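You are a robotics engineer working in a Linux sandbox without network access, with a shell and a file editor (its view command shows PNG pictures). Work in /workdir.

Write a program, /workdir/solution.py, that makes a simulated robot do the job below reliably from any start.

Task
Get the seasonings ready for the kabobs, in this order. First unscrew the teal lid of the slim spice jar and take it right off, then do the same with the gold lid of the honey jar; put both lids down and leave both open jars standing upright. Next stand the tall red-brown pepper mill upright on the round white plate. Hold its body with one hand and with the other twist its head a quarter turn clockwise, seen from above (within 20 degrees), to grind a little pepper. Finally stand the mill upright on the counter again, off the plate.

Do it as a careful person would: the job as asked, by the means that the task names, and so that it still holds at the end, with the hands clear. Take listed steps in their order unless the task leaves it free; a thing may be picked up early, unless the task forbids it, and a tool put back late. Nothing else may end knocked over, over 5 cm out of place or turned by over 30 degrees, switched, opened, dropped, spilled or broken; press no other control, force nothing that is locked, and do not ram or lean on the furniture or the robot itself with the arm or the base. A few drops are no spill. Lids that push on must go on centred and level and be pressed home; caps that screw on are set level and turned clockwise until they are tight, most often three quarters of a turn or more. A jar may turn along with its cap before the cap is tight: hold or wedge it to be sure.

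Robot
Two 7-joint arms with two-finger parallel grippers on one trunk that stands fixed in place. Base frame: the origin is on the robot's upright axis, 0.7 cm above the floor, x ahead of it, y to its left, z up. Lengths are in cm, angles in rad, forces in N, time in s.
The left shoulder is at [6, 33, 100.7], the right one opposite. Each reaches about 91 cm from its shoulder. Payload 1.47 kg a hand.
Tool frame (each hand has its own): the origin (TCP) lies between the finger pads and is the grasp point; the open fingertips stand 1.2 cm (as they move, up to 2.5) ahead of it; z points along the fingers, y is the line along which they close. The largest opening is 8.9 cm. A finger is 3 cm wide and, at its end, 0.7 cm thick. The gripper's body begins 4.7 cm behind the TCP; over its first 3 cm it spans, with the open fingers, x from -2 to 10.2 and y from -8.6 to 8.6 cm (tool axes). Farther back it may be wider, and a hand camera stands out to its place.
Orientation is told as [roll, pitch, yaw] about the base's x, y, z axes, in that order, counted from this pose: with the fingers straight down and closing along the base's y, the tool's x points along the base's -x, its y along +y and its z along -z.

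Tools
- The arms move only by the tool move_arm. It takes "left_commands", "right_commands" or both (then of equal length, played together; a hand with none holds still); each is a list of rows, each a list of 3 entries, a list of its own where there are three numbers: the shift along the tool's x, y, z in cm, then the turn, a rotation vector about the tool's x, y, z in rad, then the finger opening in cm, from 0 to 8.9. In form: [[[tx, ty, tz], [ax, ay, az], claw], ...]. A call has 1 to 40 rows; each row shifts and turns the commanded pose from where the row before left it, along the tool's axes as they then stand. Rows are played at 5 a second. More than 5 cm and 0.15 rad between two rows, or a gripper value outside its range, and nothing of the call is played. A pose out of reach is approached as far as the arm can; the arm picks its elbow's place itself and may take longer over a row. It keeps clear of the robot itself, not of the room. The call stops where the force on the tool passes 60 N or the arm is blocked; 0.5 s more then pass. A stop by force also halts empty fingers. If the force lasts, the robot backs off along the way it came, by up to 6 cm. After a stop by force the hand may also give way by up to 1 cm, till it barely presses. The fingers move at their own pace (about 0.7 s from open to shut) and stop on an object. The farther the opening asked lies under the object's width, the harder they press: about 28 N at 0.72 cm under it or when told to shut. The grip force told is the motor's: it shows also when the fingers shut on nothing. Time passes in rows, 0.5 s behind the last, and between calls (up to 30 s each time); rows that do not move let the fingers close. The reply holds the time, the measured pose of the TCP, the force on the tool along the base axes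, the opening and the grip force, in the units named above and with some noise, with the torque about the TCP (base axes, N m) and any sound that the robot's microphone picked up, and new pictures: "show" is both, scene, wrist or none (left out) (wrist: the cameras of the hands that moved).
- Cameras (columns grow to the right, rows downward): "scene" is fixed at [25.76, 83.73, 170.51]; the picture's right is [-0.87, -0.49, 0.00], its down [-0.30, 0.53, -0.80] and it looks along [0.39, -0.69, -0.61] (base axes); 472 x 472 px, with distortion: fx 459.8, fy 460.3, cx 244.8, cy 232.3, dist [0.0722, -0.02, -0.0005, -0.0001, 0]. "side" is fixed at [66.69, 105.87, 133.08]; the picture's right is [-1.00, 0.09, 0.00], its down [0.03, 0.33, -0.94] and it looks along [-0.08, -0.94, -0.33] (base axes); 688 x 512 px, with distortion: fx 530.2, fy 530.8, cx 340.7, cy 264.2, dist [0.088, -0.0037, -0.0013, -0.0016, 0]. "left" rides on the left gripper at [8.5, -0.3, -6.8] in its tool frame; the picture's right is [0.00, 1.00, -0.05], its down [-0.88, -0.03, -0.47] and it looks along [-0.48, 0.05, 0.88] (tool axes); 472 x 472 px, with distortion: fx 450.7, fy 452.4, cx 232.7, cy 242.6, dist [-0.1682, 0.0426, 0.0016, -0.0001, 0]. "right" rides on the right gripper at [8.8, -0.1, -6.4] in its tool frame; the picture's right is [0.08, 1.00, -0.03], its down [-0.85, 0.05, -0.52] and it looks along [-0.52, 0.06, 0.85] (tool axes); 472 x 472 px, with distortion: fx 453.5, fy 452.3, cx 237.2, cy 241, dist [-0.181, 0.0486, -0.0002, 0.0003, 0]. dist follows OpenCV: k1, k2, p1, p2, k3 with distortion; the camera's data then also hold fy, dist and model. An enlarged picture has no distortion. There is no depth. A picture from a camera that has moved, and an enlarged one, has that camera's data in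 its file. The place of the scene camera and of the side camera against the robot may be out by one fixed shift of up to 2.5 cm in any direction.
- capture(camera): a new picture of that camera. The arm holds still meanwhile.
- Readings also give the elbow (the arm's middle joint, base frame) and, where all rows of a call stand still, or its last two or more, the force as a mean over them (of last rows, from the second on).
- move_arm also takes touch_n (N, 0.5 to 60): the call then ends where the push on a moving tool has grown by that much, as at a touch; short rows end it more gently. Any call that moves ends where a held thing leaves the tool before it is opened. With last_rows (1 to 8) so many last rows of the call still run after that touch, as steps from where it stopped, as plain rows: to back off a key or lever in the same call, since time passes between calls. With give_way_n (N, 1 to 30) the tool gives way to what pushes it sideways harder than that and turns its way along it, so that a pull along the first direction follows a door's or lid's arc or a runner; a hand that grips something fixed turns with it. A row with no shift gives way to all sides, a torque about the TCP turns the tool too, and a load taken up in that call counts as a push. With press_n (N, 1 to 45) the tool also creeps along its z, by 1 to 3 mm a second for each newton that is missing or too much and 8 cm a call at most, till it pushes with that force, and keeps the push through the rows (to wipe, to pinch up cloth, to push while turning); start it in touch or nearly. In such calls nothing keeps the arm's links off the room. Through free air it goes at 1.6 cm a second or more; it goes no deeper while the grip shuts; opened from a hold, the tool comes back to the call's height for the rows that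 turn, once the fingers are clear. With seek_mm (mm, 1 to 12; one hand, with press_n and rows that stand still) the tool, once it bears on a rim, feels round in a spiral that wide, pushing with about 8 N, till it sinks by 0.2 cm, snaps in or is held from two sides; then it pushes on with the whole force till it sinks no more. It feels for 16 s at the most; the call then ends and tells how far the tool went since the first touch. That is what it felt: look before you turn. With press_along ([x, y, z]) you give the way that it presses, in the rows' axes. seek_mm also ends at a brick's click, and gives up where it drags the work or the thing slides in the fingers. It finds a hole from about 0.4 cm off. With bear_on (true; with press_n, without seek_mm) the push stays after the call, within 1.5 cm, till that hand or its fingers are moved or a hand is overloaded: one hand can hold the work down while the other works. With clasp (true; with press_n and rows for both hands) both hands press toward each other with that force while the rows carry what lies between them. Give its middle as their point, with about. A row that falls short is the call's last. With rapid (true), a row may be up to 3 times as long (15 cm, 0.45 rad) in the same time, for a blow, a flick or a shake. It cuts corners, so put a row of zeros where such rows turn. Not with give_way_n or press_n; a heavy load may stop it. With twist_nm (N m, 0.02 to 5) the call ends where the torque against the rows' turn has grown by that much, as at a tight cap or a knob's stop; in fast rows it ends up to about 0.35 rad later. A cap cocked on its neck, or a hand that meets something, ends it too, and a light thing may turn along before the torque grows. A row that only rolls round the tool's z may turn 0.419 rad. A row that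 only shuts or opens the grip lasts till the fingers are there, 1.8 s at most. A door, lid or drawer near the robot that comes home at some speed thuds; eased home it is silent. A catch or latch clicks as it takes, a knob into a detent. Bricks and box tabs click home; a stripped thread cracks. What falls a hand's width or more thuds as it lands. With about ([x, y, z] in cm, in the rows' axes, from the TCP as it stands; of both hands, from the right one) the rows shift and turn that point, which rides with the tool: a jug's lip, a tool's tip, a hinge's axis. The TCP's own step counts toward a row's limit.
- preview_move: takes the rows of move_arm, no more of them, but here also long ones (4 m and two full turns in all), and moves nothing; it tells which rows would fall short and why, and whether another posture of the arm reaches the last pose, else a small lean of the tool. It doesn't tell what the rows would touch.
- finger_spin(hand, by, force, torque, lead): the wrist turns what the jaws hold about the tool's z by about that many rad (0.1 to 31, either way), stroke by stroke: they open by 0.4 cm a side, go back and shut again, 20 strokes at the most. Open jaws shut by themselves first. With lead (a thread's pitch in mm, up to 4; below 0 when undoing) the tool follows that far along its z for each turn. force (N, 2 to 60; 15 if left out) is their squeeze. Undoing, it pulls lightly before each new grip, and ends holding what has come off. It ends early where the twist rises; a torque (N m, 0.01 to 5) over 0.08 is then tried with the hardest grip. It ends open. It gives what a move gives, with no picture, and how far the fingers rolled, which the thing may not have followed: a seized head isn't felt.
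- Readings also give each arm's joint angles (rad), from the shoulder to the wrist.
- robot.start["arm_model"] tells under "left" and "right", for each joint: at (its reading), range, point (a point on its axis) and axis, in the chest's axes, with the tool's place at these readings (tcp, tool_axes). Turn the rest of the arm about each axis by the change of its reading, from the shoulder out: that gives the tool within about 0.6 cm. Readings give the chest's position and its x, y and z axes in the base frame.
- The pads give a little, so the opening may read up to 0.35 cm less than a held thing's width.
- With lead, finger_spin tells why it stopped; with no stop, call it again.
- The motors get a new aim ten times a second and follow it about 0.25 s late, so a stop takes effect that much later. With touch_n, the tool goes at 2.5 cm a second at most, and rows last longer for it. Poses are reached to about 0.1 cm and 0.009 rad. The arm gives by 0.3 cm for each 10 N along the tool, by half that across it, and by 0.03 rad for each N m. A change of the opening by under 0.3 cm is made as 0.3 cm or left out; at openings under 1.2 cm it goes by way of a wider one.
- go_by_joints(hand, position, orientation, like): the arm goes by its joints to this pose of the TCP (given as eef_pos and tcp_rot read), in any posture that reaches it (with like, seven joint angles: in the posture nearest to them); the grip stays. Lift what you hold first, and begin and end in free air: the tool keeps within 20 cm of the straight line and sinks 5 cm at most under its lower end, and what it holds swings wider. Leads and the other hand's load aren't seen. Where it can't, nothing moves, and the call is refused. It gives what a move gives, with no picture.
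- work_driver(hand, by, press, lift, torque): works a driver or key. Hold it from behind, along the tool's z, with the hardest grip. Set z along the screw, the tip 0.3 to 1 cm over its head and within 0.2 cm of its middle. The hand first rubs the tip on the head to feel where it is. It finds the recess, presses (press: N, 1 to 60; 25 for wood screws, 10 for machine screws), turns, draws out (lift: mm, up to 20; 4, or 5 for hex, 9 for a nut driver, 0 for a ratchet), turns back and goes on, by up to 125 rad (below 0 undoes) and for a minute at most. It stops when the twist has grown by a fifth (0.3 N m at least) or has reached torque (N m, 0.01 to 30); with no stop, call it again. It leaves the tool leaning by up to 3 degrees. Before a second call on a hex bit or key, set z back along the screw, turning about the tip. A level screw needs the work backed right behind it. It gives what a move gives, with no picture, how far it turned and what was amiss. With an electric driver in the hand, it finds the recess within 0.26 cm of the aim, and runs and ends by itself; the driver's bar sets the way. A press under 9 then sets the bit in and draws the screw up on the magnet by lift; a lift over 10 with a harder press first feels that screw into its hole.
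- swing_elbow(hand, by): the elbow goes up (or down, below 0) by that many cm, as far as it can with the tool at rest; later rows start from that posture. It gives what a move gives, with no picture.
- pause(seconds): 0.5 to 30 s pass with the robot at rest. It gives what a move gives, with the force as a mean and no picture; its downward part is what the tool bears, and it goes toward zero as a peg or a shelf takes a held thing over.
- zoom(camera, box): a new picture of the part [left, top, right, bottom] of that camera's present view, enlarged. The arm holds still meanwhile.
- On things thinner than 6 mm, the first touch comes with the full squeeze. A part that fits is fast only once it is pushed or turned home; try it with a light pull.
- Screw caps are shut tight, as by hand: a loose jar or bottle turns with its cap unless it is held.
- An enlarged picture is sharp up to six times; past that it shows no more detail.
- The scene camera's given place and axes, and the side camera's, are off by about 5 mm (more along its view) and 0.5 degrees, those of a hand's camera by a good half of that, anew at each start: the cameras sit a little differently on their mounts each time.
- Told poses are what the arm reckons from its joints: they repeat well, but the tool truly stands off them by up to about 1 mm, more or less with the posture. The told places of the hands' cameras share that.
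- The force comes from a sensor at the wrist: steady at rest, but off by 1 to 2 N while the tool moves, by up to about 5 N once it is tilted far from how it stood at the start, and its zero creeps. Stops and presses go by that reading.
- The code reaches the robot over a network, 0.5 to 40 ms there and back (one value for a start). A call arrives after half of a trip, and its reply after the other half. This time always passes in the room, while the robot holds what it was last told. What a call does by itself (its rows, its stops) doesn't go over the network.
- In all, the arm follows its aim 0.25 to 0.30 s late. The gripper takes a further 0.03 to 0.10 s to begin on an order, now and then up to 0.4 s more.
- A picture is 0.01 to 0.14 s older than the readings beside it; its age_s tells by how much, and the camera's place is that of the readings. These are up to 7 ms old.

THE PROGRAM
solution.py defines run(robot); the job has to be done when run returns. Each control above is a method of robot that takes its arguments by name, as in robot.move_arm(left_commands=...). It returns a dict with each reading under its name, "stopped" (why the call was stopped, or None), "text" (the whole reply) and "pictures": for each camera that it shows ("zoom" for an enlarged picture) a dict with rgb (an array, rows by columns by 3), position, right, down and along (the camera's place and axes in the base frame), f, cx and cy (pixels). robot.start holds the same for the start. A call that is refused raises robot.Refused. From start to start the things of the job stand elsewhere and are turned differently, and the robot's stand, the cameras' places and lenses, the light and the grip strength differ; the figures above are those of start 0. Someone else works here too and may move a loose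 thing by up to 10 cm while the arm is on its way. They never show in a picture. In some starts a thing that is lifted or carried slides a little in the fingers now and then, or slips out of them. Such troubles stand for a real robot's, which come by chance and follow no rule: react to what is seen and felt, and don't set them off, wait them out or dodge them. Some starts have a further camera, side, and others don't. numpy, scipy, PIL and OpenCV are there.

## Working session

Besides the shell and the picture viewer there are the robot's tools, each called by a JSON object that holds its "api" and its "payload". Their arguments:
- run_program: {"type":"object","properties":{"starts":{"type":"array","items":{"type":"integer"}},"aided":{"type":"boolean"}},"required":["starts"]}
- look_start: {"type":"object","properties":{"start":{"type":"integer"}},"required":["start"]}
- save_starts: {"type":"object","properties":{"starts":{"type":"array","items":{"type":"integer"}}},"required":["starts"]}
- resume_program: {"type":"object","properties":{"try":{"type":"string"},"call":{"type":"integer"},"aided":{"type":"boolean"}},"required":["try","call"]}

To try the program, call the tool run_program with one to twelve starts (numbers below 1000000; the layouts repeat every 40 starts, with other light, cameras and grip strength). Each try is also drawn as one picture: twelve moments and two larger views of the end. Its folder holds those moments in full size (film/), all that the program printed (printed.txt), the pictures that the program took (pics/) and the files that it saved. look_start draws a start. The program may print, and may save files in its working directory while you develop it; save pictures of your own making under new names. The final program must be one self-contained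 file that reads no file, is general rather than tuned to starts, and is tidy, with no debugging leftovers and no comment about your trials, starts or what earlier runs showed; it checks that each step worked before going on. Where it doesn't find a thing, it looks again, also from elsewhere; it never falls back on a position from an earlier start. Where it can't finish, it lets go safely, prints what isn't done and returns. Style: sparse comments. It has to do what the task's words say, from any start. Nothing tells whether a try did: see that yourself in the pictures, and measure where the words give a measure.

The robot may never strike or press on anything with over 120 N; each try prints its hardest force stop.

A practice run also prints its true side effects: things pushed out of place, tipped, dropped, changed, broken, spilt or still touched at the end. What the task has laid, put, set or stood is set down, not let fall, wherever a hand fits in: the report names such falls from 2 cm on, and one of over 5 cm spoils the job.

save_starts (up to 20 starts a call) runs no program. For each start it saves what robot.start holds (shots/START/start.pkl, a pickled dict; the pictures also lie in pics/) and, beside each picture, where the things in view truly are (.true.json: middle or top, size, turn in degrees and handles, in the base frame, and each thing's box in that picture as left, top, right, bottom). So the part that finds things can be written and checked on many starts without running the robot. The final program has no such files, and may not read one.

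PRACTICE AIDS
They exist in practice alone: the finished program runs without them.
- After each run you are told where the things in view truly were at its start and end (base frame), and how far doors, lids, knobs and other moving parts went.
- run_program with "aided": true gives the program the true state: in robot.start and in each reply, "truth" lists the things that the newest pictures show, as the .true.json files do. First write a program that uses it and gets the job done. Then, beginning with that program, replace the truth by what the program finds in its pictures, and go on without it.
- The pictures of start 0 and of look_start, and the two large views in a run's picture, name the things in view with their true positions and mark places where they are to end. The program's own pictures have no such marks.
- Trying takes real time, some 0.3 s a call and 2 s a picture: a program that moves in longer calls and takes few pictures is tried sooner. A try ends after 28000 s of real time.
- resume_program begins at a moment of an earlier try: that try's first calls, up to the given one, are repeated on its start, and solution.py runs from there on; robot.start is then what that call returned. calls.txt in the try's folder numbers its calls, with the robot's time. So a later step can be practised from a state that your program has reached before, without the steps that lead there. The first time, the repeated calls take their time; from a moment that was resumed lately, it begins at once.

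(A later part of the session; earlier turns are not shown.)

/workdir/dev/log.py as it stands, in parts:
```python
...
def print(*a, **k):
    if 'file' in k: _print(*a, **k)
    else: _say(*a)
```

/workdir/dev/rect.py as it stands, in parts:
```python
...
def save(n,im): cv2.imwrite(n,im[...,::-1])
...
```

{"api": "run_program", "payload": {"starts": [208,210,211,215,217,218,219,223,238,249]}}

```text
start 208: the program ran to its end; ended at 494 s after 284 calls; force stops 0; side effects: none; picture: runs/023_start208/film.png
truly, at the start (base frame, cm): spice jar middle [71.8, 9.7, 97.2], turned -170.0 degrees; honey jar middle [68.0, -7.5, 97.0], turned 169.0 degrees; pepper mill middle [59.3, -15.4, 102.0], turned -137.0 degrees; side plate middle [64.2, 41.8, 93.2], turned -81.0 degrees; head of the pepper mill middle [59.3, -15.4, 113.3], turned to -0.0 degrees (shut 0.0, open 360.0); long counter top [87.9, -3.7, 92.2], turned -2.0 degrees; lid middle [68.0, -7.5, 101.4], turned 169.0 degrees; lid middle [71.8, 9.7, 101.6], turned -170.0 degrees
truly, at the end (base frame, cm): spice jar middle [71.8, 9.7, 97.2], turned -153.0 degrees; honey jar middle [68.1, -7.6, 97.0], turned 170.0 degrees; pepper mill middle [73.4, 55.7, 102.0], turned -94.0 degrees; side plate middle [64.6, 41.8, 93.2], turned -81.0 degrees; head of the pepper mill middle [73.4, 55.7, 113.3], turned to 89.3 degrees (shut 0.0, open 360.0); long counter top [87.9, -3.7, 92.2], turned -2.0 degrees
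truly, parts that move: head of the pepper mill turns from 0 (shut) to 360 (open) degrees: -0 at the start, -0 to 89.3 on the way, 89.3 at the end; kitchen scale tare button slides from 0 (shut) to 2 (open) mm: -0 at the start, -0 to -0 on the way, -0 at the end; baking drawer slides from 0 (shut) to 360 (open) mm: 0 at the start, 0 to 0 on the way, 0 at the end; cutlery drawer slides from 0 (shut) to 360 (open) mm: 0 at the start, 0 to 0 on the way, 0 at the end; pantry drawer slides from 0 (shut) to 360 (open) mm: 0 at the start, 0 to 0 on the way, 0 at the end; foil drawer slides from 0 (shut) to 360 (open) mm: 65.5 at the start, 65.5 to 65.5 on the way, 65.5 at the end
Done.

start 210: the program ran to its end; ended at 486 s after 271 calls; force stops 0; side effects: none; picture: runs/023_start210/film.png
truly, at the start (base frame, cm): spice jar middle [64.2, 25.2, 97.0], turned -12.0 degrees; honey jar middle [67.6, 16.4, 96.8], turned -91.0 degrees; pepper mill middle [68.3, -16.2, 101.8], turned 142.0 degrees; side plate middle [57.4, 53.0, 93.0], turned -117.0 degrees; head of the pepper mill middle [68.3, -16.2, 113.1], turned to -0.0 degrees (shut 0.0, open 360.0); long counter top [84.5, 5.7, 92.0], turned 5.0 degrees; lid middle [64.2, 25.2, 101.4], turned -12.0 degrees; lid middle [67.6, 16.4, 101.2], turned -91.0 degrees
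truly, at the end (base frame, cm): spice jar middle [64.1, 25.2, 97.0], turned -6.0 degrees; honey jar middle [67.4, 16.5, 96.8], turned -91.0 degrees; pepper mill middle [64.6, 67.5, 101.8], turned -150.0 degrees; side plate middle [57.7, 52.8, 93.0], turned -116.0 degrees; head of the pepper mill middle [64.6, 67.5, 113.1], turned to 89.4 degrees (shut 0.0, open 360.0); long counter top [84.5, 5.7, 92.0], turned 5.0 degrees
truly, parts that move: head of the pepper mill turns from 0 (shut) to 360 (open) degrees: -0 at the start, -0 to 89.4 on the way, 89.4 at the end; kitchen scale tare button slides from 0 (shut) to 2 (open) mm: -0 at the start, -0 to -0 on the way, -0 at the end; cutlery drawer slides from 0 (shut) to 360 (open) mm: 0 at the start, 0 to 0 on the way, 0 at the end; baking drawer slides from 0 (shut) to 360 (open) mm: 0 at the start, 0 to 0 on the way, 0 at the end; foil drawer slides from 0 (shut) to 360 (open) mm: 0 at the start, 0 to 0 on the way, 0 at the end; pantry drawer slides from 0 (shut) to 360 (open) mm: 0 at the start, 0 to 0 on the way, 0 at the end
Done.

start 211: the program ran to its end; ended at 451 s after 249 calls; force stops 0; side effects: none; picture: runs/023_start211/film.png
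truly, at the start (base frame, cm): spice jar middle [69.3, -5.1, 96.5], turned 18.0 degrees; honey jar middle [58.4, -10.0, 96.3], turned 142.0 degrees; pepper mill middle [56.7, -28.8, 101.3], turned 128.0 degrees; side plate middle [59.3, 30.7, 92.4], turned -105.0 degrees; head of the pepper mill middle [56.7, -28.8, 112.6], turned to -0.0 degrees (shut 0.0, open 360.0); long counter top [85.9, -6.7, 91.5], turned -2.0 degrees; lid middle [58.4, -10.0, 100.7], turned 142.0 degrees
truly, at the end (base frame, cm): spice jar middle [69.3, -5.1, 96.5], turned 12.0 degrees; honey jar middle [58.6, -10.0, 96.3], turned 142.0 degrees; pepper mill middle [63.4, 51.7, 101.3], turned -163.0 degrees; side plate middle [59.3, 31.0, 92.4], turned -104.0 degrees; head of the pepper mill middle [63.4, 51.7, 112.6], turned to 89.7 degrees (shut 0.0, open 360.0); long counter top [85.9, -6.7, 91.5], turned -2.0 degrees
truly, parts that move: head of the pepper mill turns from 0 (shut) to 360 (open) degrees: -0 at the start, -0 to 89.7 on the way, 89.7 at the end; kitchen scale tare button slides from 0 (shut) to 2 (open) mm: -0 at the start, -0 to -0 on the way, -0 at the end; baking drawer slides from 0 (shut) to 360 (open) mm: 0 at the start, 0 to 0 on the way, 0 at the end; cutlery drawer slides from 0 (shut) to 360 (open) mm: 0 at the start, 0 to 0 on the way, 0 at the end; pantry drawer slides from 0 (shut) to 360 (open) mm: 0 at the start, 0 to 0 on the way, 0 at the end
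Done.

start 215: the program ran to its end; ended at 416 s after 242 calls; force stops 0; side effects: none; picture: runs/023_start215/film.png
truly, at the start (base frame, cm): spice jar middle [68.3, 9.7, 96.0], turned 72.0 degrees; honey jar middle [60.4, -13.2, 95.8], turned -107.0 degrees; pepper mill middle [68.9, -35.2, 100.8], turned 18.0 degrees; side plate middle [63.0, 40.9, 92.0], turned 12.0 degrees; head of the pepper mill middle [68.9, -35.2, 112.1], turned to -0.0 degrees (shut 0.0, open 360.0); long counter top [86.0, -11.6, 91.0], turned -3.0 degrees; lid middle [60.4, -13.2, 100.2], turned -107.0 degrees
truly, at the end (base frame, cm): spice jar middle [68.3, 9.9, 96.0], turned 72.0 degrees; honey jar middle [60.5, -13.1, 95.8], turned -107.0 degrees; pepper mill middle [59.3, 2.6, 100.8], turned 49.0 degrees; side plate middle [63.1, 41.0, 92.0], turned 12.0 degrees; head of the pepper mill middle [59.3, 2.6, 112.1], turned to 87.2 degrees (shut 0.0, open 360.0); long counter top [86.0, -11.6, 91.0], turned -3.0 degrees
truly, parts that move: head of the pepper mill turns from 0 (shut) to 360 (open) degrees: -0 at the start, -0.1 to 87.2 on the way, 87.2 at the end; kitchen scale tare button slides from 0 (shut) to 2 (open) mm: -0 at the start, -0 to -0 on the way, -0 at the end; cutlery drawer slides from 0 (shut) to 360 (open) mm: 0 at the start, 0 to 0 on the way, 0 at the end; baking drawer slides from 0 (shut) to 360 (open) mm: 0 at the start, 0 to 0 on the way, 0 at the end; foil drawer slides from 0 (shut) to 360 (open) mm: 0 at the start, 0 to 0 on the way, 0 at the end
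Done.

start 217: the program ran to its end; ended at 414 s after 234 calls; force stops 0; side effects: none; picture: runs/023_start217/film.png
truly, at the start (base frame, cm): spice jar middle [64.4, 6.9, 96.3], turned -121.0 degrees; honey jar middle [71.6, -1.8, 96.1], turned -104.0 degrees; pepper mill middle [60.4, -24.9, 101.2], turned -174.0 degrees; side plate middle [63.3, 40.6, 92.3], turned -166.0 degrees; head of the pepper mill middle [60.4, -24.9, 112.5], turned to -0.0 degrees (shut 0.0, open 360.0); long counter top [89.1, 2.6, 91.3], turned 3.0 degrees; lid middle [64.4, 6.9, 100.8], turned -121.0 degrees; lid middle [71.6, -1.8, 100.6], turned -104.0 degrees
truly, at the end (base frame, cm): spice jar middle [64.4, 7.0, 96.3], turned -120.0 degrees; honey jar middle [71.7, -1.7, 96.1], turned -104.0 degrees; pepper mill middle [61.7, 56.8, 101.2], turned -111.0 degrees; side plate middle [63.5, 40.3, 92.3], turned -167.0 degrees; head of the pepper mill middle [61.7, 56.8, 112.5], turned to 90.1 degrees (shut 0.0, open 360.0); long counter top [89.1, 2.6, 91.3], turned 3.0 degrees
truly, parts that move: head of the pepper mill turns from 0 (shut) to 360 (open) degrees: -0 at the start, -0 to 90.1 on the way, 90.1 at the end; kitchen scale tare button slides from 0 (shut) to 2 (open) mm: -0 at the start, -0 to -0 on the way, -0 at the end; baking drawer slides from 0 (shut) to 360 (open) mm: 0 at the start, 0 to 0 on the way, 0 at the end; pantry drawer slides from 0 (shut) to 360 (open) mm: 0 at the start, 0 to 0 on the way, 0 at the end; cutlery drawer slides from 0 (shut) to 360 (open) mm: 40.5 at the start, 40.5 to 40.5 on the way, 40.5 at the end; foil drawer slides from 0 (shut) to 360 (open) mm: 0 at the start, 0 to 0 on the way, 0 at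 the end
Done.

start 218: the program ran to its end; ended at 549 s after 295 calls; force stops 0; side effects: none; picture: runs/023_start218/film.png
truly, at the start (base frame, cm): spice jar middle [59.1, 28.6, 95.6], turned 172.0 degrees; honey jar middle [71.0, 4.2, 95.4], turned -28.0 degrees; pepper mill middle [68.8, -6.9, 100.4], turned -157.0 degrees; side plate middle [64.7, 55.9, 91.5], turned 57.0 degrees; head of the pepper mill middle [68.8, -6.9, 111.7], turned to -0.0 degrees (shut 0.0, open 360.0); long counter top [87.4, 2.1, 90.6], turned 2.0 degrees
truly, at the end (base frame, cm): spice jar middle [58.9, 28.6, 95.6], turned -175.0 degrees; honey jar middle [71.2, 4.1, 95.4], turned -29.0 degrees; pepper mill middle [71.3, -11.8, 100.4], turned -154.0 degrees; side plate middle [64.9, 56.2, 91.5], turned 57.0 degrees; head of the pepper mill middle [71.3, -11.8, 111.7], turned to 89.0 degrees (shut 0.0, open 360.0); long counter top [87.4, 2.1, 90.6], turned 2.0 degrees
truly, parts that move: head of the pepper mill turns from 0 (shut) to 360 (open) degrees: -0 at the start, -0 to 89 on the way, 89 at the end; kitchen scale tare button slides from 0 (shut) to 2 (open) mm: -0 at the start, -0 to -0 on the way, -0 at the end; baking drawer slides from 0 (shut) to 360 (open) mm: 0 at the start, 0 to 0 on the way, 0 at the end; cutlery drawer slides from 0 (shut) to 360 (open) mm: 0 at the start, 0 to 0 on the way, 0 at the end; pantry drawer slides from 0 (shut) to 360 (open) mm: 0 at the start, 0 to 0 on the way, 0 at the end; foil drawer slides from 0 (shut) to 360 (open) mm: 37.5 at the start, 37.5 to 37.5 on the way, 37.5 at the end
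Done.

start 219: the program ran to its end; ended at 432 s after 238 calls; force stops 0; side effects: none; picture: runs/023_start219/film.png
truly, at the start (base frame, cm): spice jar middle [60.6, 9.5, 97.4], turned 3.0 degrees; honey jar middle [69.5, -8.5, 97.2], turned -107.0 degrees; pepper mill middle [73.4, -19.9, 102.2], turned -14.0 degrees; side plate middle [61.3, 24.0, 93.3], turned 89.0 degrees; head of the pepper mill middle [73.4, -19.9, 113.5], turned to -0.0 degrees (shut 0.0, open 360.0); long counter top [87.1, -0.2, 92.4], turned 1.0 degrees; lid middle [60.6, 9.5, 101.8], turned 3.0 degrees
truly, at the end (base frame, cm): spice jar middle [60.6, 9.4, 97.4], turned 3.0 degrees; honey jar middle [69.8, -8.5, 97.2], turned -103.0 degrees; pepper mill middle [62.4, 45.7, 102.2], turned 47.0 degrees; side plate middle [61.3, 24.0, 93.3], turned 89.0 degrees; head of the pepper mill middle [62.4, 45.7, 113.5], turned to 89.4 degrees (shut 0.0, open 360.0); long counter top [87.1, -0.2, 92.4], turned 1.0 degrees; lid middle [64.1, -44.3, 93.1], turned 152.0 degrees
truly, parts that move: head of the pepper mill turns from 0 (shut) to 360 (open) degrees: -0 at the start, -0 to 89.4 on the way, 89.4 at the end; kitchen scale tare button slides from 0 (shut) to 2 (open) mm: -0 at the start, -0 to -0 on the way, -0 at the end; baking drawer slides from 0 (shut) to 360 (open) mm: 0 at the start, 0 to 0 on the way, 0 at the end; pantry drawer slides from 0 (shut) to 360 (open) mm: 0 at the start, 0 to 0 on the way, 0 at the end; cutlery drawer slides from 0 (shut) to 360 (open) mm: 0 at the start, 0 to 0 on the way, 0 at the end
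Done.

start 223: the program ran to its end; ended at 636 s after 360 calls; force stops 0; side effects: none; picture: runs/023_start223/film.png
truly, at the start (base frame, cm): spice jar middle [74.6, 8.3, 96.5], turned -170.0 degrees; honey jar middle [64.4, 3.7, 96.3], turned 88.0 degrees; pepper mill middle [65.6, -9.5, 101.4], turned 104.0 degrees; side plate middle [66.6, 39.5, 92.5], turned 59.0 degrees; head of the pepper mill middle [65.6, -9.5, 112.7], turned to -0.0 degrees (shut 0.0, open 360.0); long counter top [88.2, 0.1, 91.5], turned 1.0 degrees
truly, at the end (base frame, cm): spice jar middle [74.6, 8.4, 96.5], turned -180.0 degrees; honey jar middle [62.6, 3.1, 96.3], turned 86.0 degrees; pepper mill middle [71.5, 71.2, 101.4], turned 157.0 degrees; side plate middle [67.0, 38.8, 92.5], turned 58.0 degrees; head of the pepper mill middle [71.5, 71.2, 112.7], turned to 89.7 degrees (shut 0.0, open 360.0); long counter top [88.2, 0.1, 91.5], turned 1.0 degrees
truly, parts that move: head of the pepper mill turns from 0 (shut) to 360 (open) degrees: -0 at the start, -0 to 89.7 on the way, 89.7 at the end; kitchen scale tare button slides from 0 (shut) to 2 (open) mm: -0 at the start, -0 to -0 on the way, -0 at the end; baking drawer slides from 0 (shut) to 360 (open) mm: 0 at the start, 0 to 0 on the way, 0 at the end; pantry drawer slides from 0 (shut) to 360 (open) mm: 0 at the start, 0 to 0 on the way, 0 at the end; cutlery drawer slides from 0 (shut) to 360 (open) mm: 0 at the start, 0 to 0 on the way, 0 at the end; foil drawer slides from 0 (shut) to 360 (open) mm: 66.8 at the start, 66.8 to 66.8 on the way, 66.8 at the end
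Done.

start 238: the program ran to its end; ended at 355 s after 197 calls; force stops 0; side effects: none; picture: runs/023_start238/film.png
truly, at the start (base frame, cm): spice jar middle [61.0, -35.5, 97.1], turned -153.0 degrees; honey jar middle [47.7, -37.7, 96.9], turned 95.0 degrees; pepper mill middle [20.7, -70.4, 101.9], turned 116.0 degrees; side plate middle [66.4, -16.6, 93.1], turned -137.0 degrees; head of the pepper mill middle [20.7, -70.4, 113.2], turned to -0.0 degrees (shut 0.0, open 360.0); long counter top [62.0, -59.6, 92.1], turned -41.0 degrees; lid middle [47.7, -37.7, 101.4], turned 95.0 degrees; lid middle [61.0, -35.5, 101.6], turned -153.0 degrees; mixing bowl middle [58.8, -69.1, 97.9], turned -41.0 degrees; raw kabob mix middle [58.8, -69.1, 94.7]
truly, at the end (base frame, cm): spice jar middle [62.2, -33.7, 97.1], turned -151.0 degrees; honey jar middle [47.7, -37.7, 96.9], turned 96.0 degrees; pepper mill middle [78.9, -1.0, 101.9], turned -147.0 degrees; side plate middle [66.4, -16.6, 93.1], turned -137.0 degrees; head of the pepper mill middle [78.9, -1.0, 113.2], turned to 89.5 degrees (shut 0.0, open 360.0); long counter top [62.0, -59.6, 92.1], turned -41.0 degrees; lid middle [41.9, -48.3, 92.8], turned 70.0 degrees; mixing bowl middle [58.8, -69.1, 97.9], turned -41.0 degrees; lid middle [56.0, -44.2, 93.0], turned 125.0 degrees; raw kabob mix middle [58.8, -69.1, 94.7]; zucchini strip middle [68.8, -45.0, 93.3], turned 38.0 degrees
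truly, parts that move: head of the pepper mill turns from 0 (shut) to 360 (open) degrees: -0 at the start, -0 to 89.5 on the way, 89.5 at the end; kitchen scale tare button slides from 0 (shut) to 2 (open) mm: -0 at the start, -0 to -0 on the way, -0 at the end; baking drawer slides from 0 (shut) to 360 (open) mm: 0 at the start, 0 to 0 on the way, 0 at the end; cutlery drawer slides from 0 (shut) to 360 (open) mm: 53.8 at the start, 53.8 to 53.8 on the way, 53.8 at the end; pantry drawer slides from 0 (shut) to 360 (open) mm: 0 at the start, 0 to 0 on the way, 0 at the end
Done.

start 249: the program ran to its end; ended at 379 s after 212 calls; force stops 0; side effects: none; picture: runs/023_start249/film.png
truly, at the start (base frame, cm): spice jar middle [58.5, -46.8, 95.5], turned -29.0 degrees; honey jar middle [42.0, -42.1, 95.3], turned -62.0 degrees; pepper mill middle [39.3, -57.6, 100.3], turned 125.0 degrees; side plate middle [69.6, -14.6, 91.5], turned 98.0 degrees; head of the pepper mill middle [39.3, -57.6, 111.6], turned to -0.0 degrees (shut 0.0, open 360.0); long counter top [63.1, -60.3, 90.5], turned -39.0 degrees
truly, at the end (base frame, cm): spice jar middle [58.5, -46.9, 95.5], turned -30.0 degrees; honey jar middle [42.0, -42.1, 95.3], turned -62.0 degrees; pepper mill middle [80.9, 2.5, 100.3], turned -168.0 degrees; side plate middle [69.7, -14.6, 91.5], turned 98.0 degrees; head of the pepper mill middle [80.9, 2.5, 111.6], turned to 89.7 degrees (shut 0.0, open 360.0); long counter top [63.1, -60.3, 90.5], turned -39.0 degrees; mixing bowl middle [60.2, -69.9, 96.3], turned -39.0 degrees; raw kabob mix middle [60.2, -69.9, 93.1]; lid middle [51.3, -35.4, 91.2], turned -86.0 degrees; zucchini strip middle [69.2, -46.7,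 91.7], turned 43.0 degrees
truly, parts that move: head of the pepper mill turns from 0 (shut) to 360 (open) degrees: -0 at the start, -0 to 89.7 on the way, 89.7 at the end; kitchen scale tare button slides from 0 (shut) to 2 (open) mm: -0 at the start, -0 to -0 on the way, -0 at the end; baking drawer slides from 0 (shut) to 360 (open) mm: 0 at the start, 0 to 0 on the way, 0 at the end; cutlery drawer slides from 0 (shut) to 360 (open) mm: 0 at the start, 0 to 0 on the way, 0 at the end
Done.
```

View /workdir/runs/023_start208/film.png

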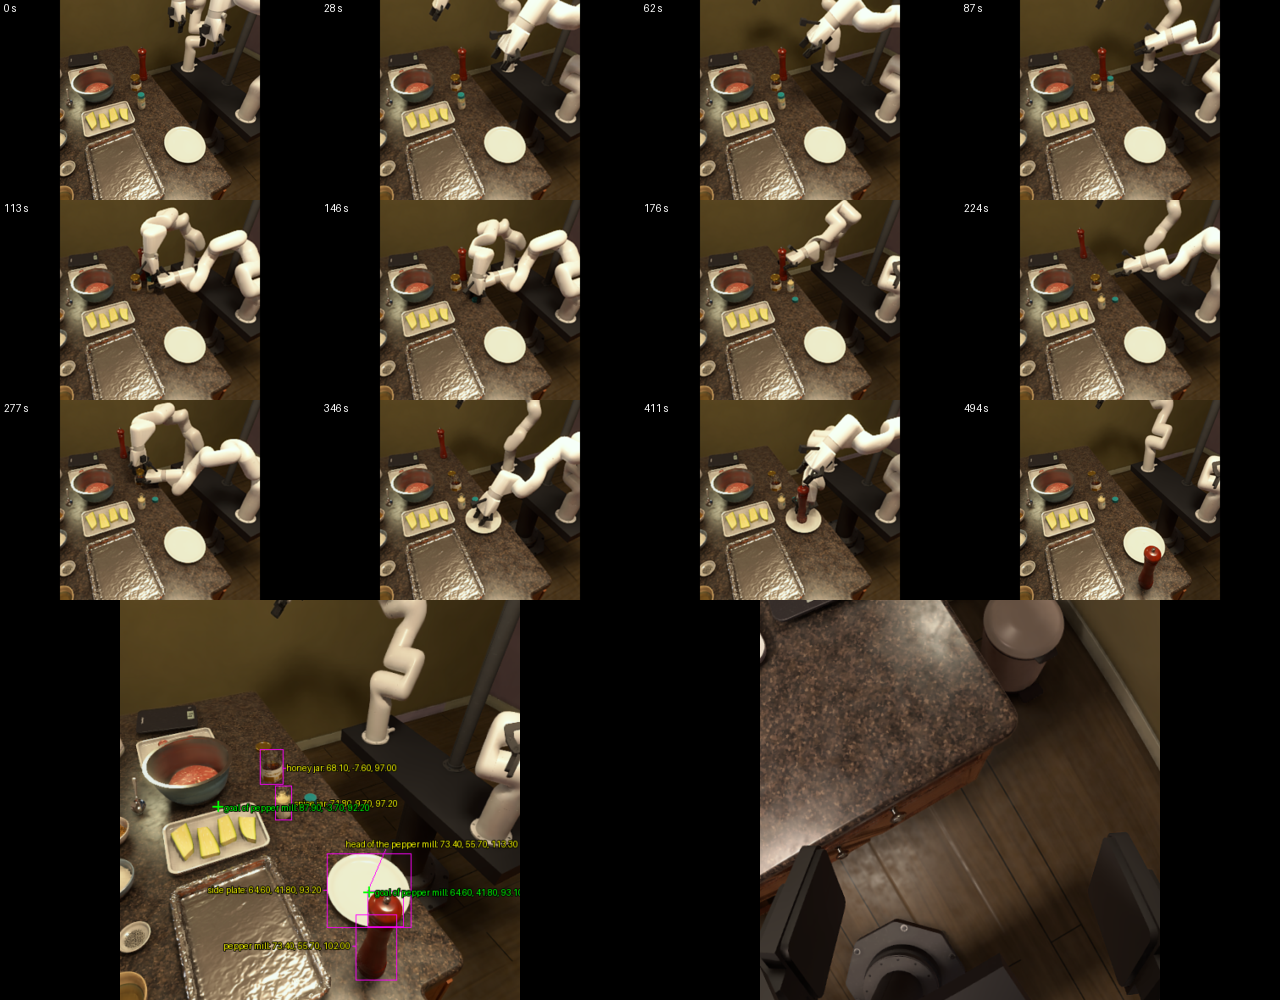

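```bash
cd /workdir && ls runs/023_start208 runs/023_start208/film; ls runs/023_start208/pics | tail -14; python -c "
from PIL import Image
print(Image.open('runs/023_start208/film.png').size)"
```

```text
runs/023_start208:
calls.txt
film
film.png
pics
printed.txt
solution.py

runs/023_start208/film:
00_0s.png
01_28s.png
02_62s.png
03_87s.png
04_113s.png
05_146s.png
06_176s.png
07_224s.png
08_277s.png
09_346s.png
10_411s.png
11_494s.png
305_left.json
305_left.png
307_left.json
307_left.png
309_left.json
309_left.png
312_left.json
312_left.png
317_left.json
317_left.png
320_left.json
320_left.png
322_right.json
322_right.png
(1280, 1000)
```

```bash
cd /workdir && cat > dev/ends.py <<'E'
import sys,glob
from PIL import Image, ImageDraw
ds=sorted(glob.glob('runs/'+sys.argv[1]))
for part in range(0,len(ds),6):
    sub=ds[part:part+6]
    W=620
    im=Image.new('RGB',(3*W,W*((len(sub)+2)//3)))
    for k,d in enumerate(sub):
        f=sorted(glob.glob(d+'/film/*.png'))[-1]
        a=Image.open(f).convert('RGB'); w,h=a.size
        a=a.crop((int(.05*w),int(.1*h),int(.95*w),h)).resize((W,W),Image.LANCZOS)
        ImageDraw.Draw(a).text((5,5),d,fill='white')
        im.paste(a,(k%3*W,k//3*W))
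    im.save(f'pics/ends{part//6}.png')
E
python dev/ends.py '023_*'
```

```text
(no output)
```

View /workdir/pics/ends0.png

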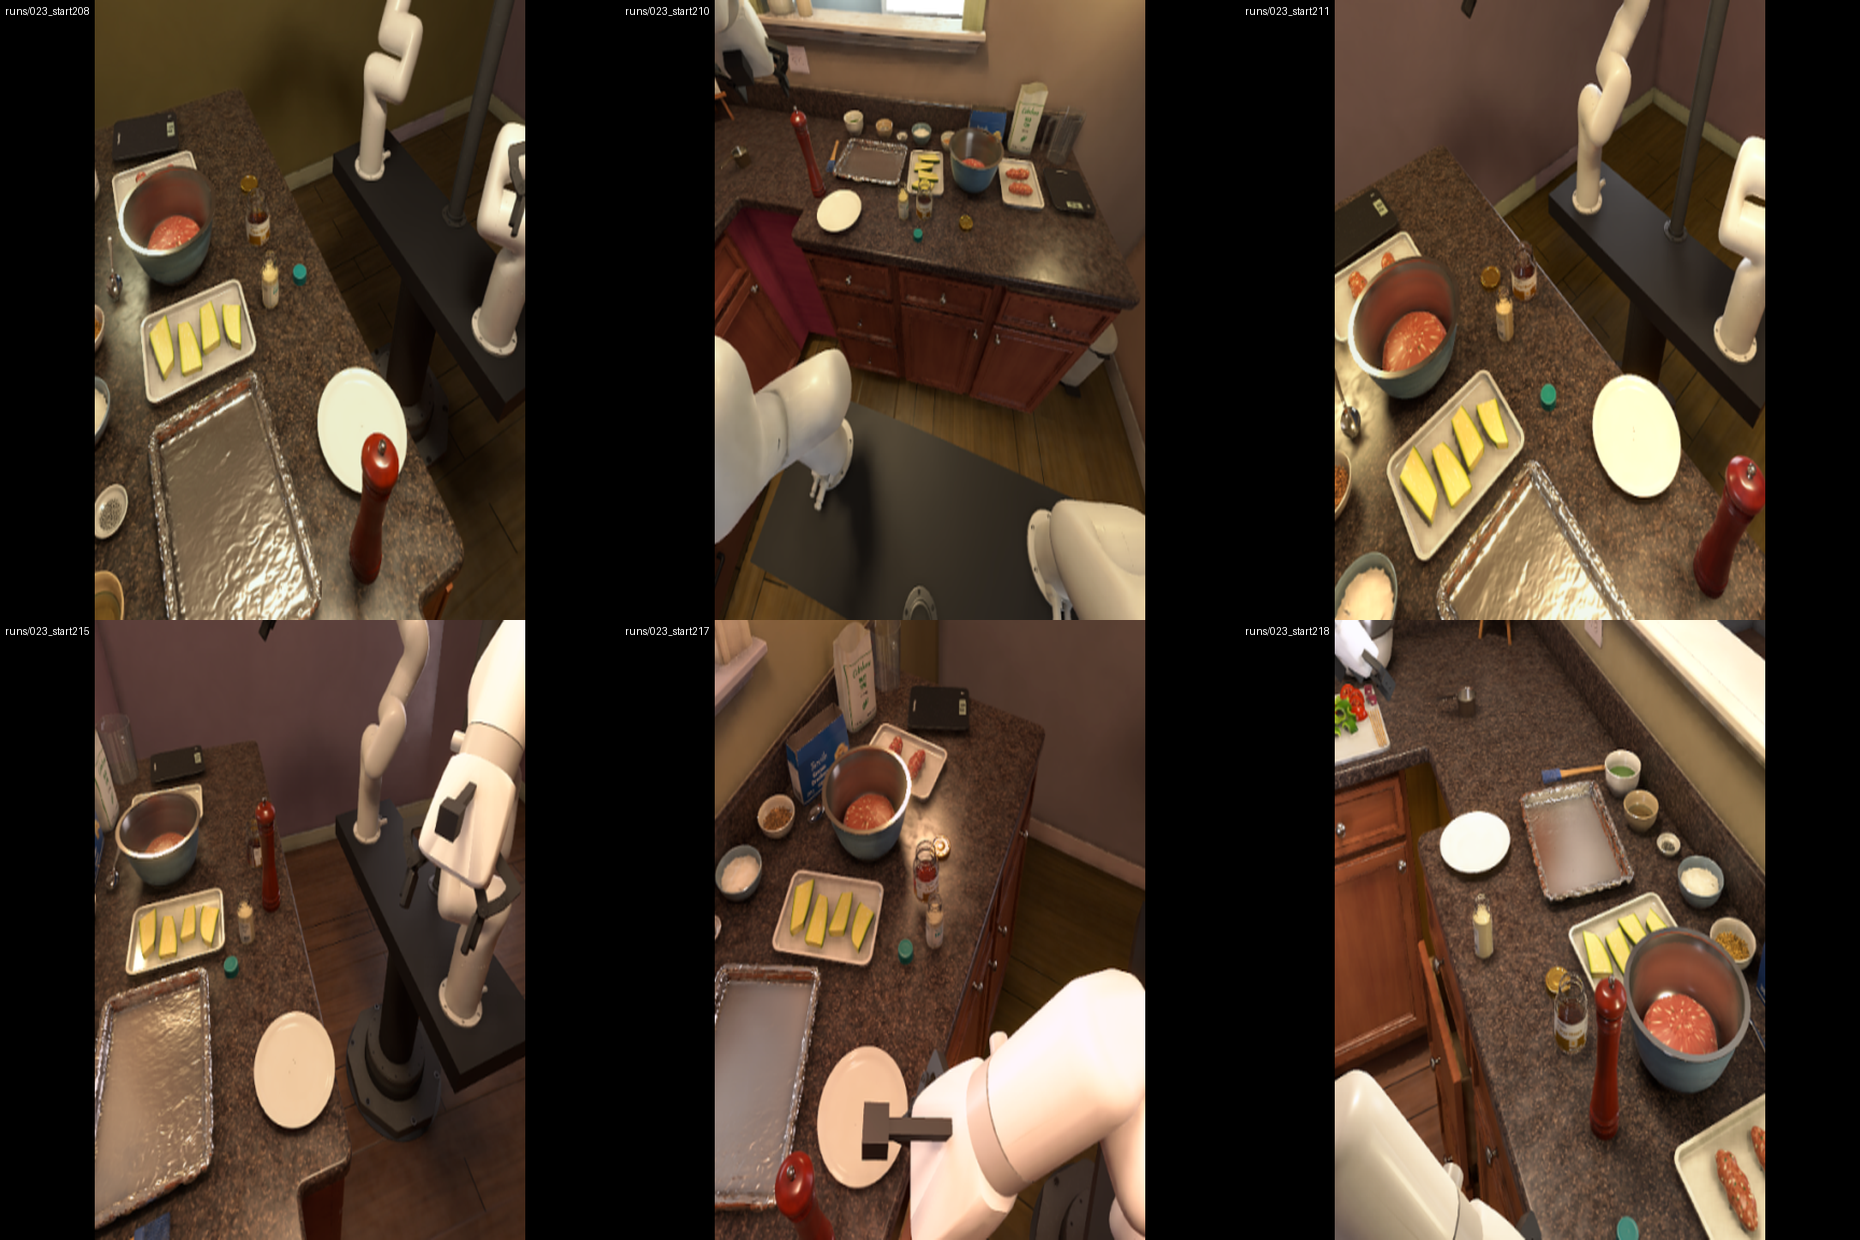

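View /workdir/pics/ends1.png

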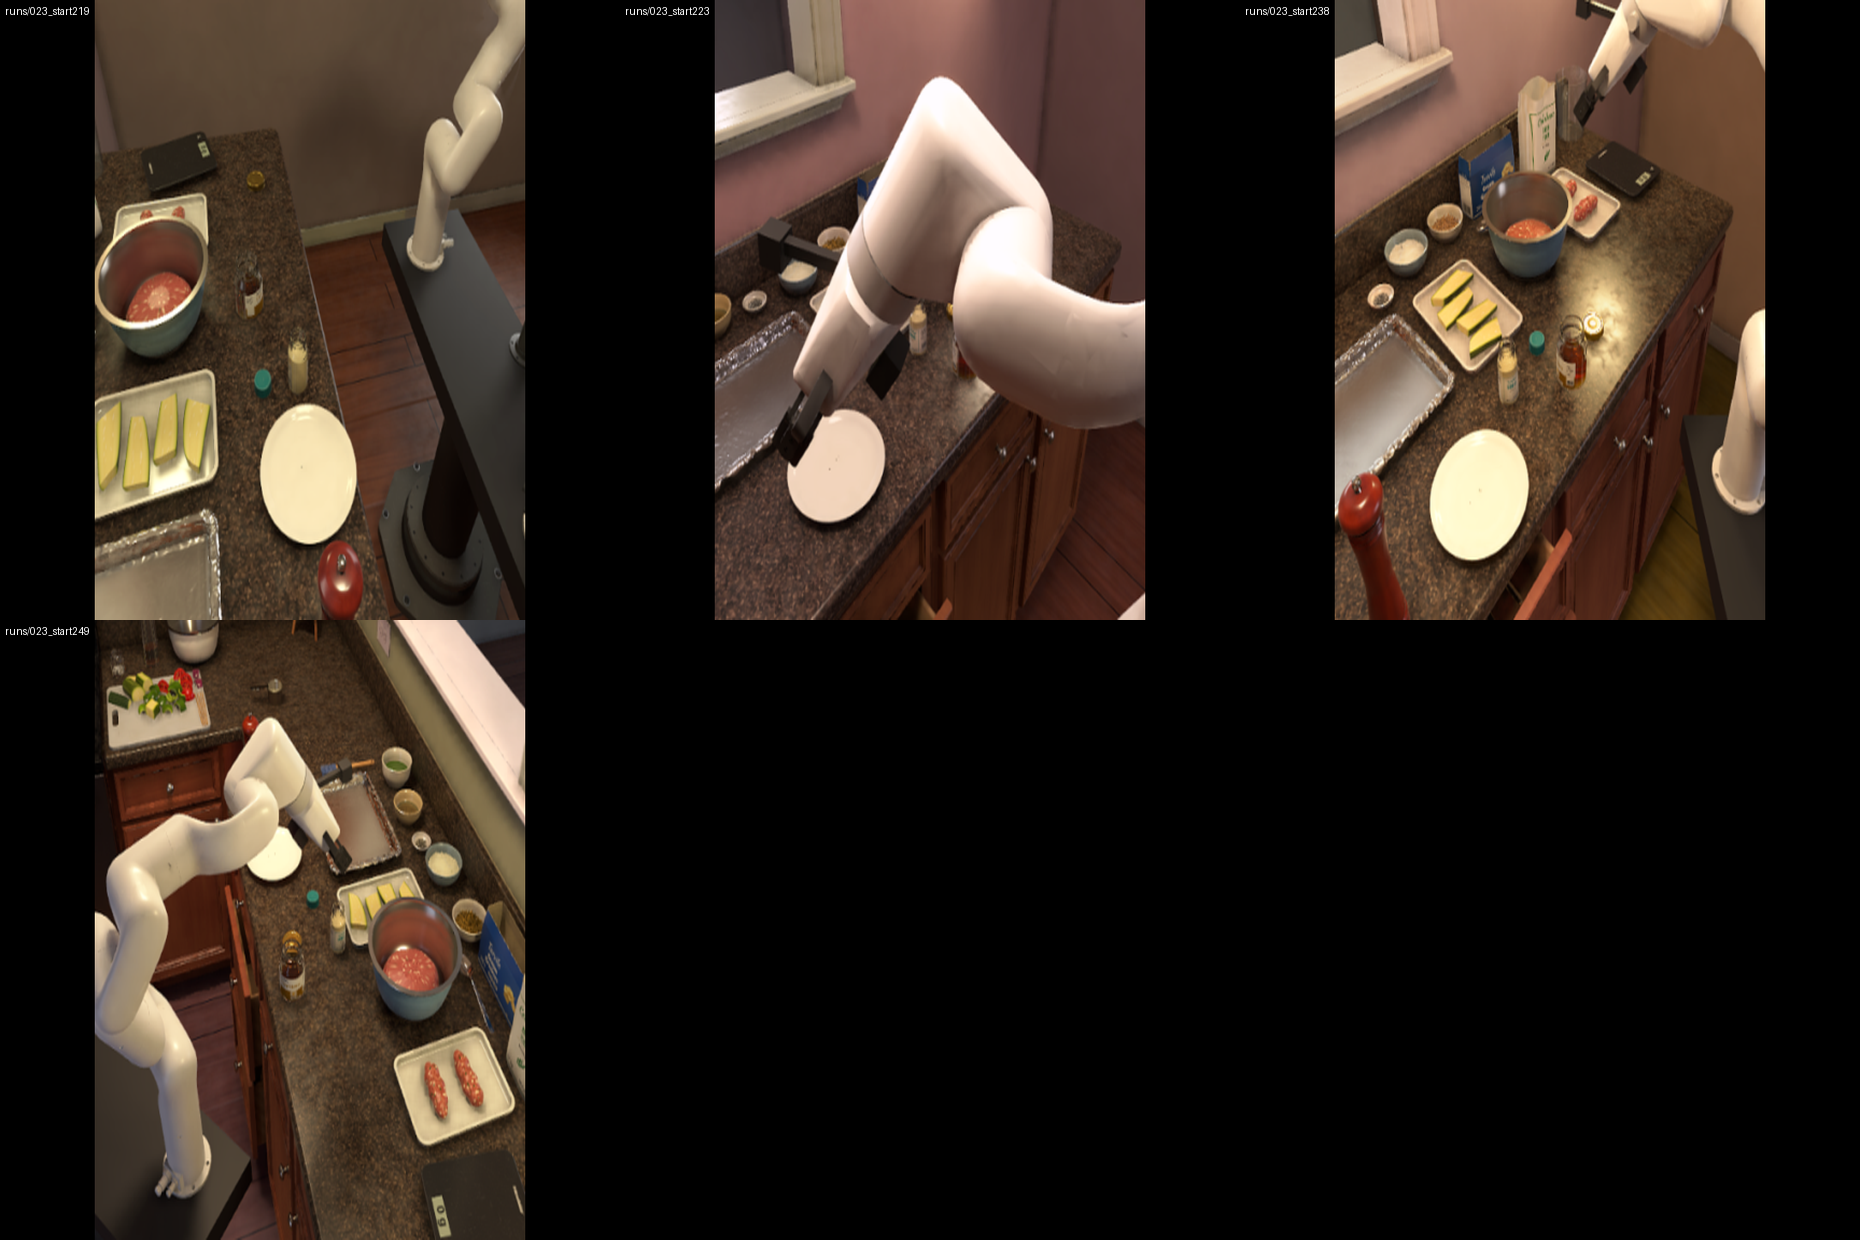

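```bash
cd /workdir && cat > dev/lastpics.py <<'E'
import sys,glob
from PIL import Image, ImageDraw
ds=sys.argv[1:]; N=5; W=380
im=Image.new('RGB',(N*W,W*len(ds)))
for r,d in enumerate(ds):
    d,*sel=d.split(':')
    fs=sorted(glob.glob(f'runs/{d}/pics/*{sel[0] if sel else ""}.png'))[-N:]
    for k,f in enumerate(fs):
        a=Image.open(f).convert('RGB').resize((W,W),Image.LANCZOS)
        ImageDraw.Draw(a).text((5,5),f[5:],fill='white')
        im.paste(a,(k*W,r*W))
im.save('pics/a.png')
E
python dev/lastpics.py 023_start215:right 023_start223 023_start223:right
```

```text
(no output)
```

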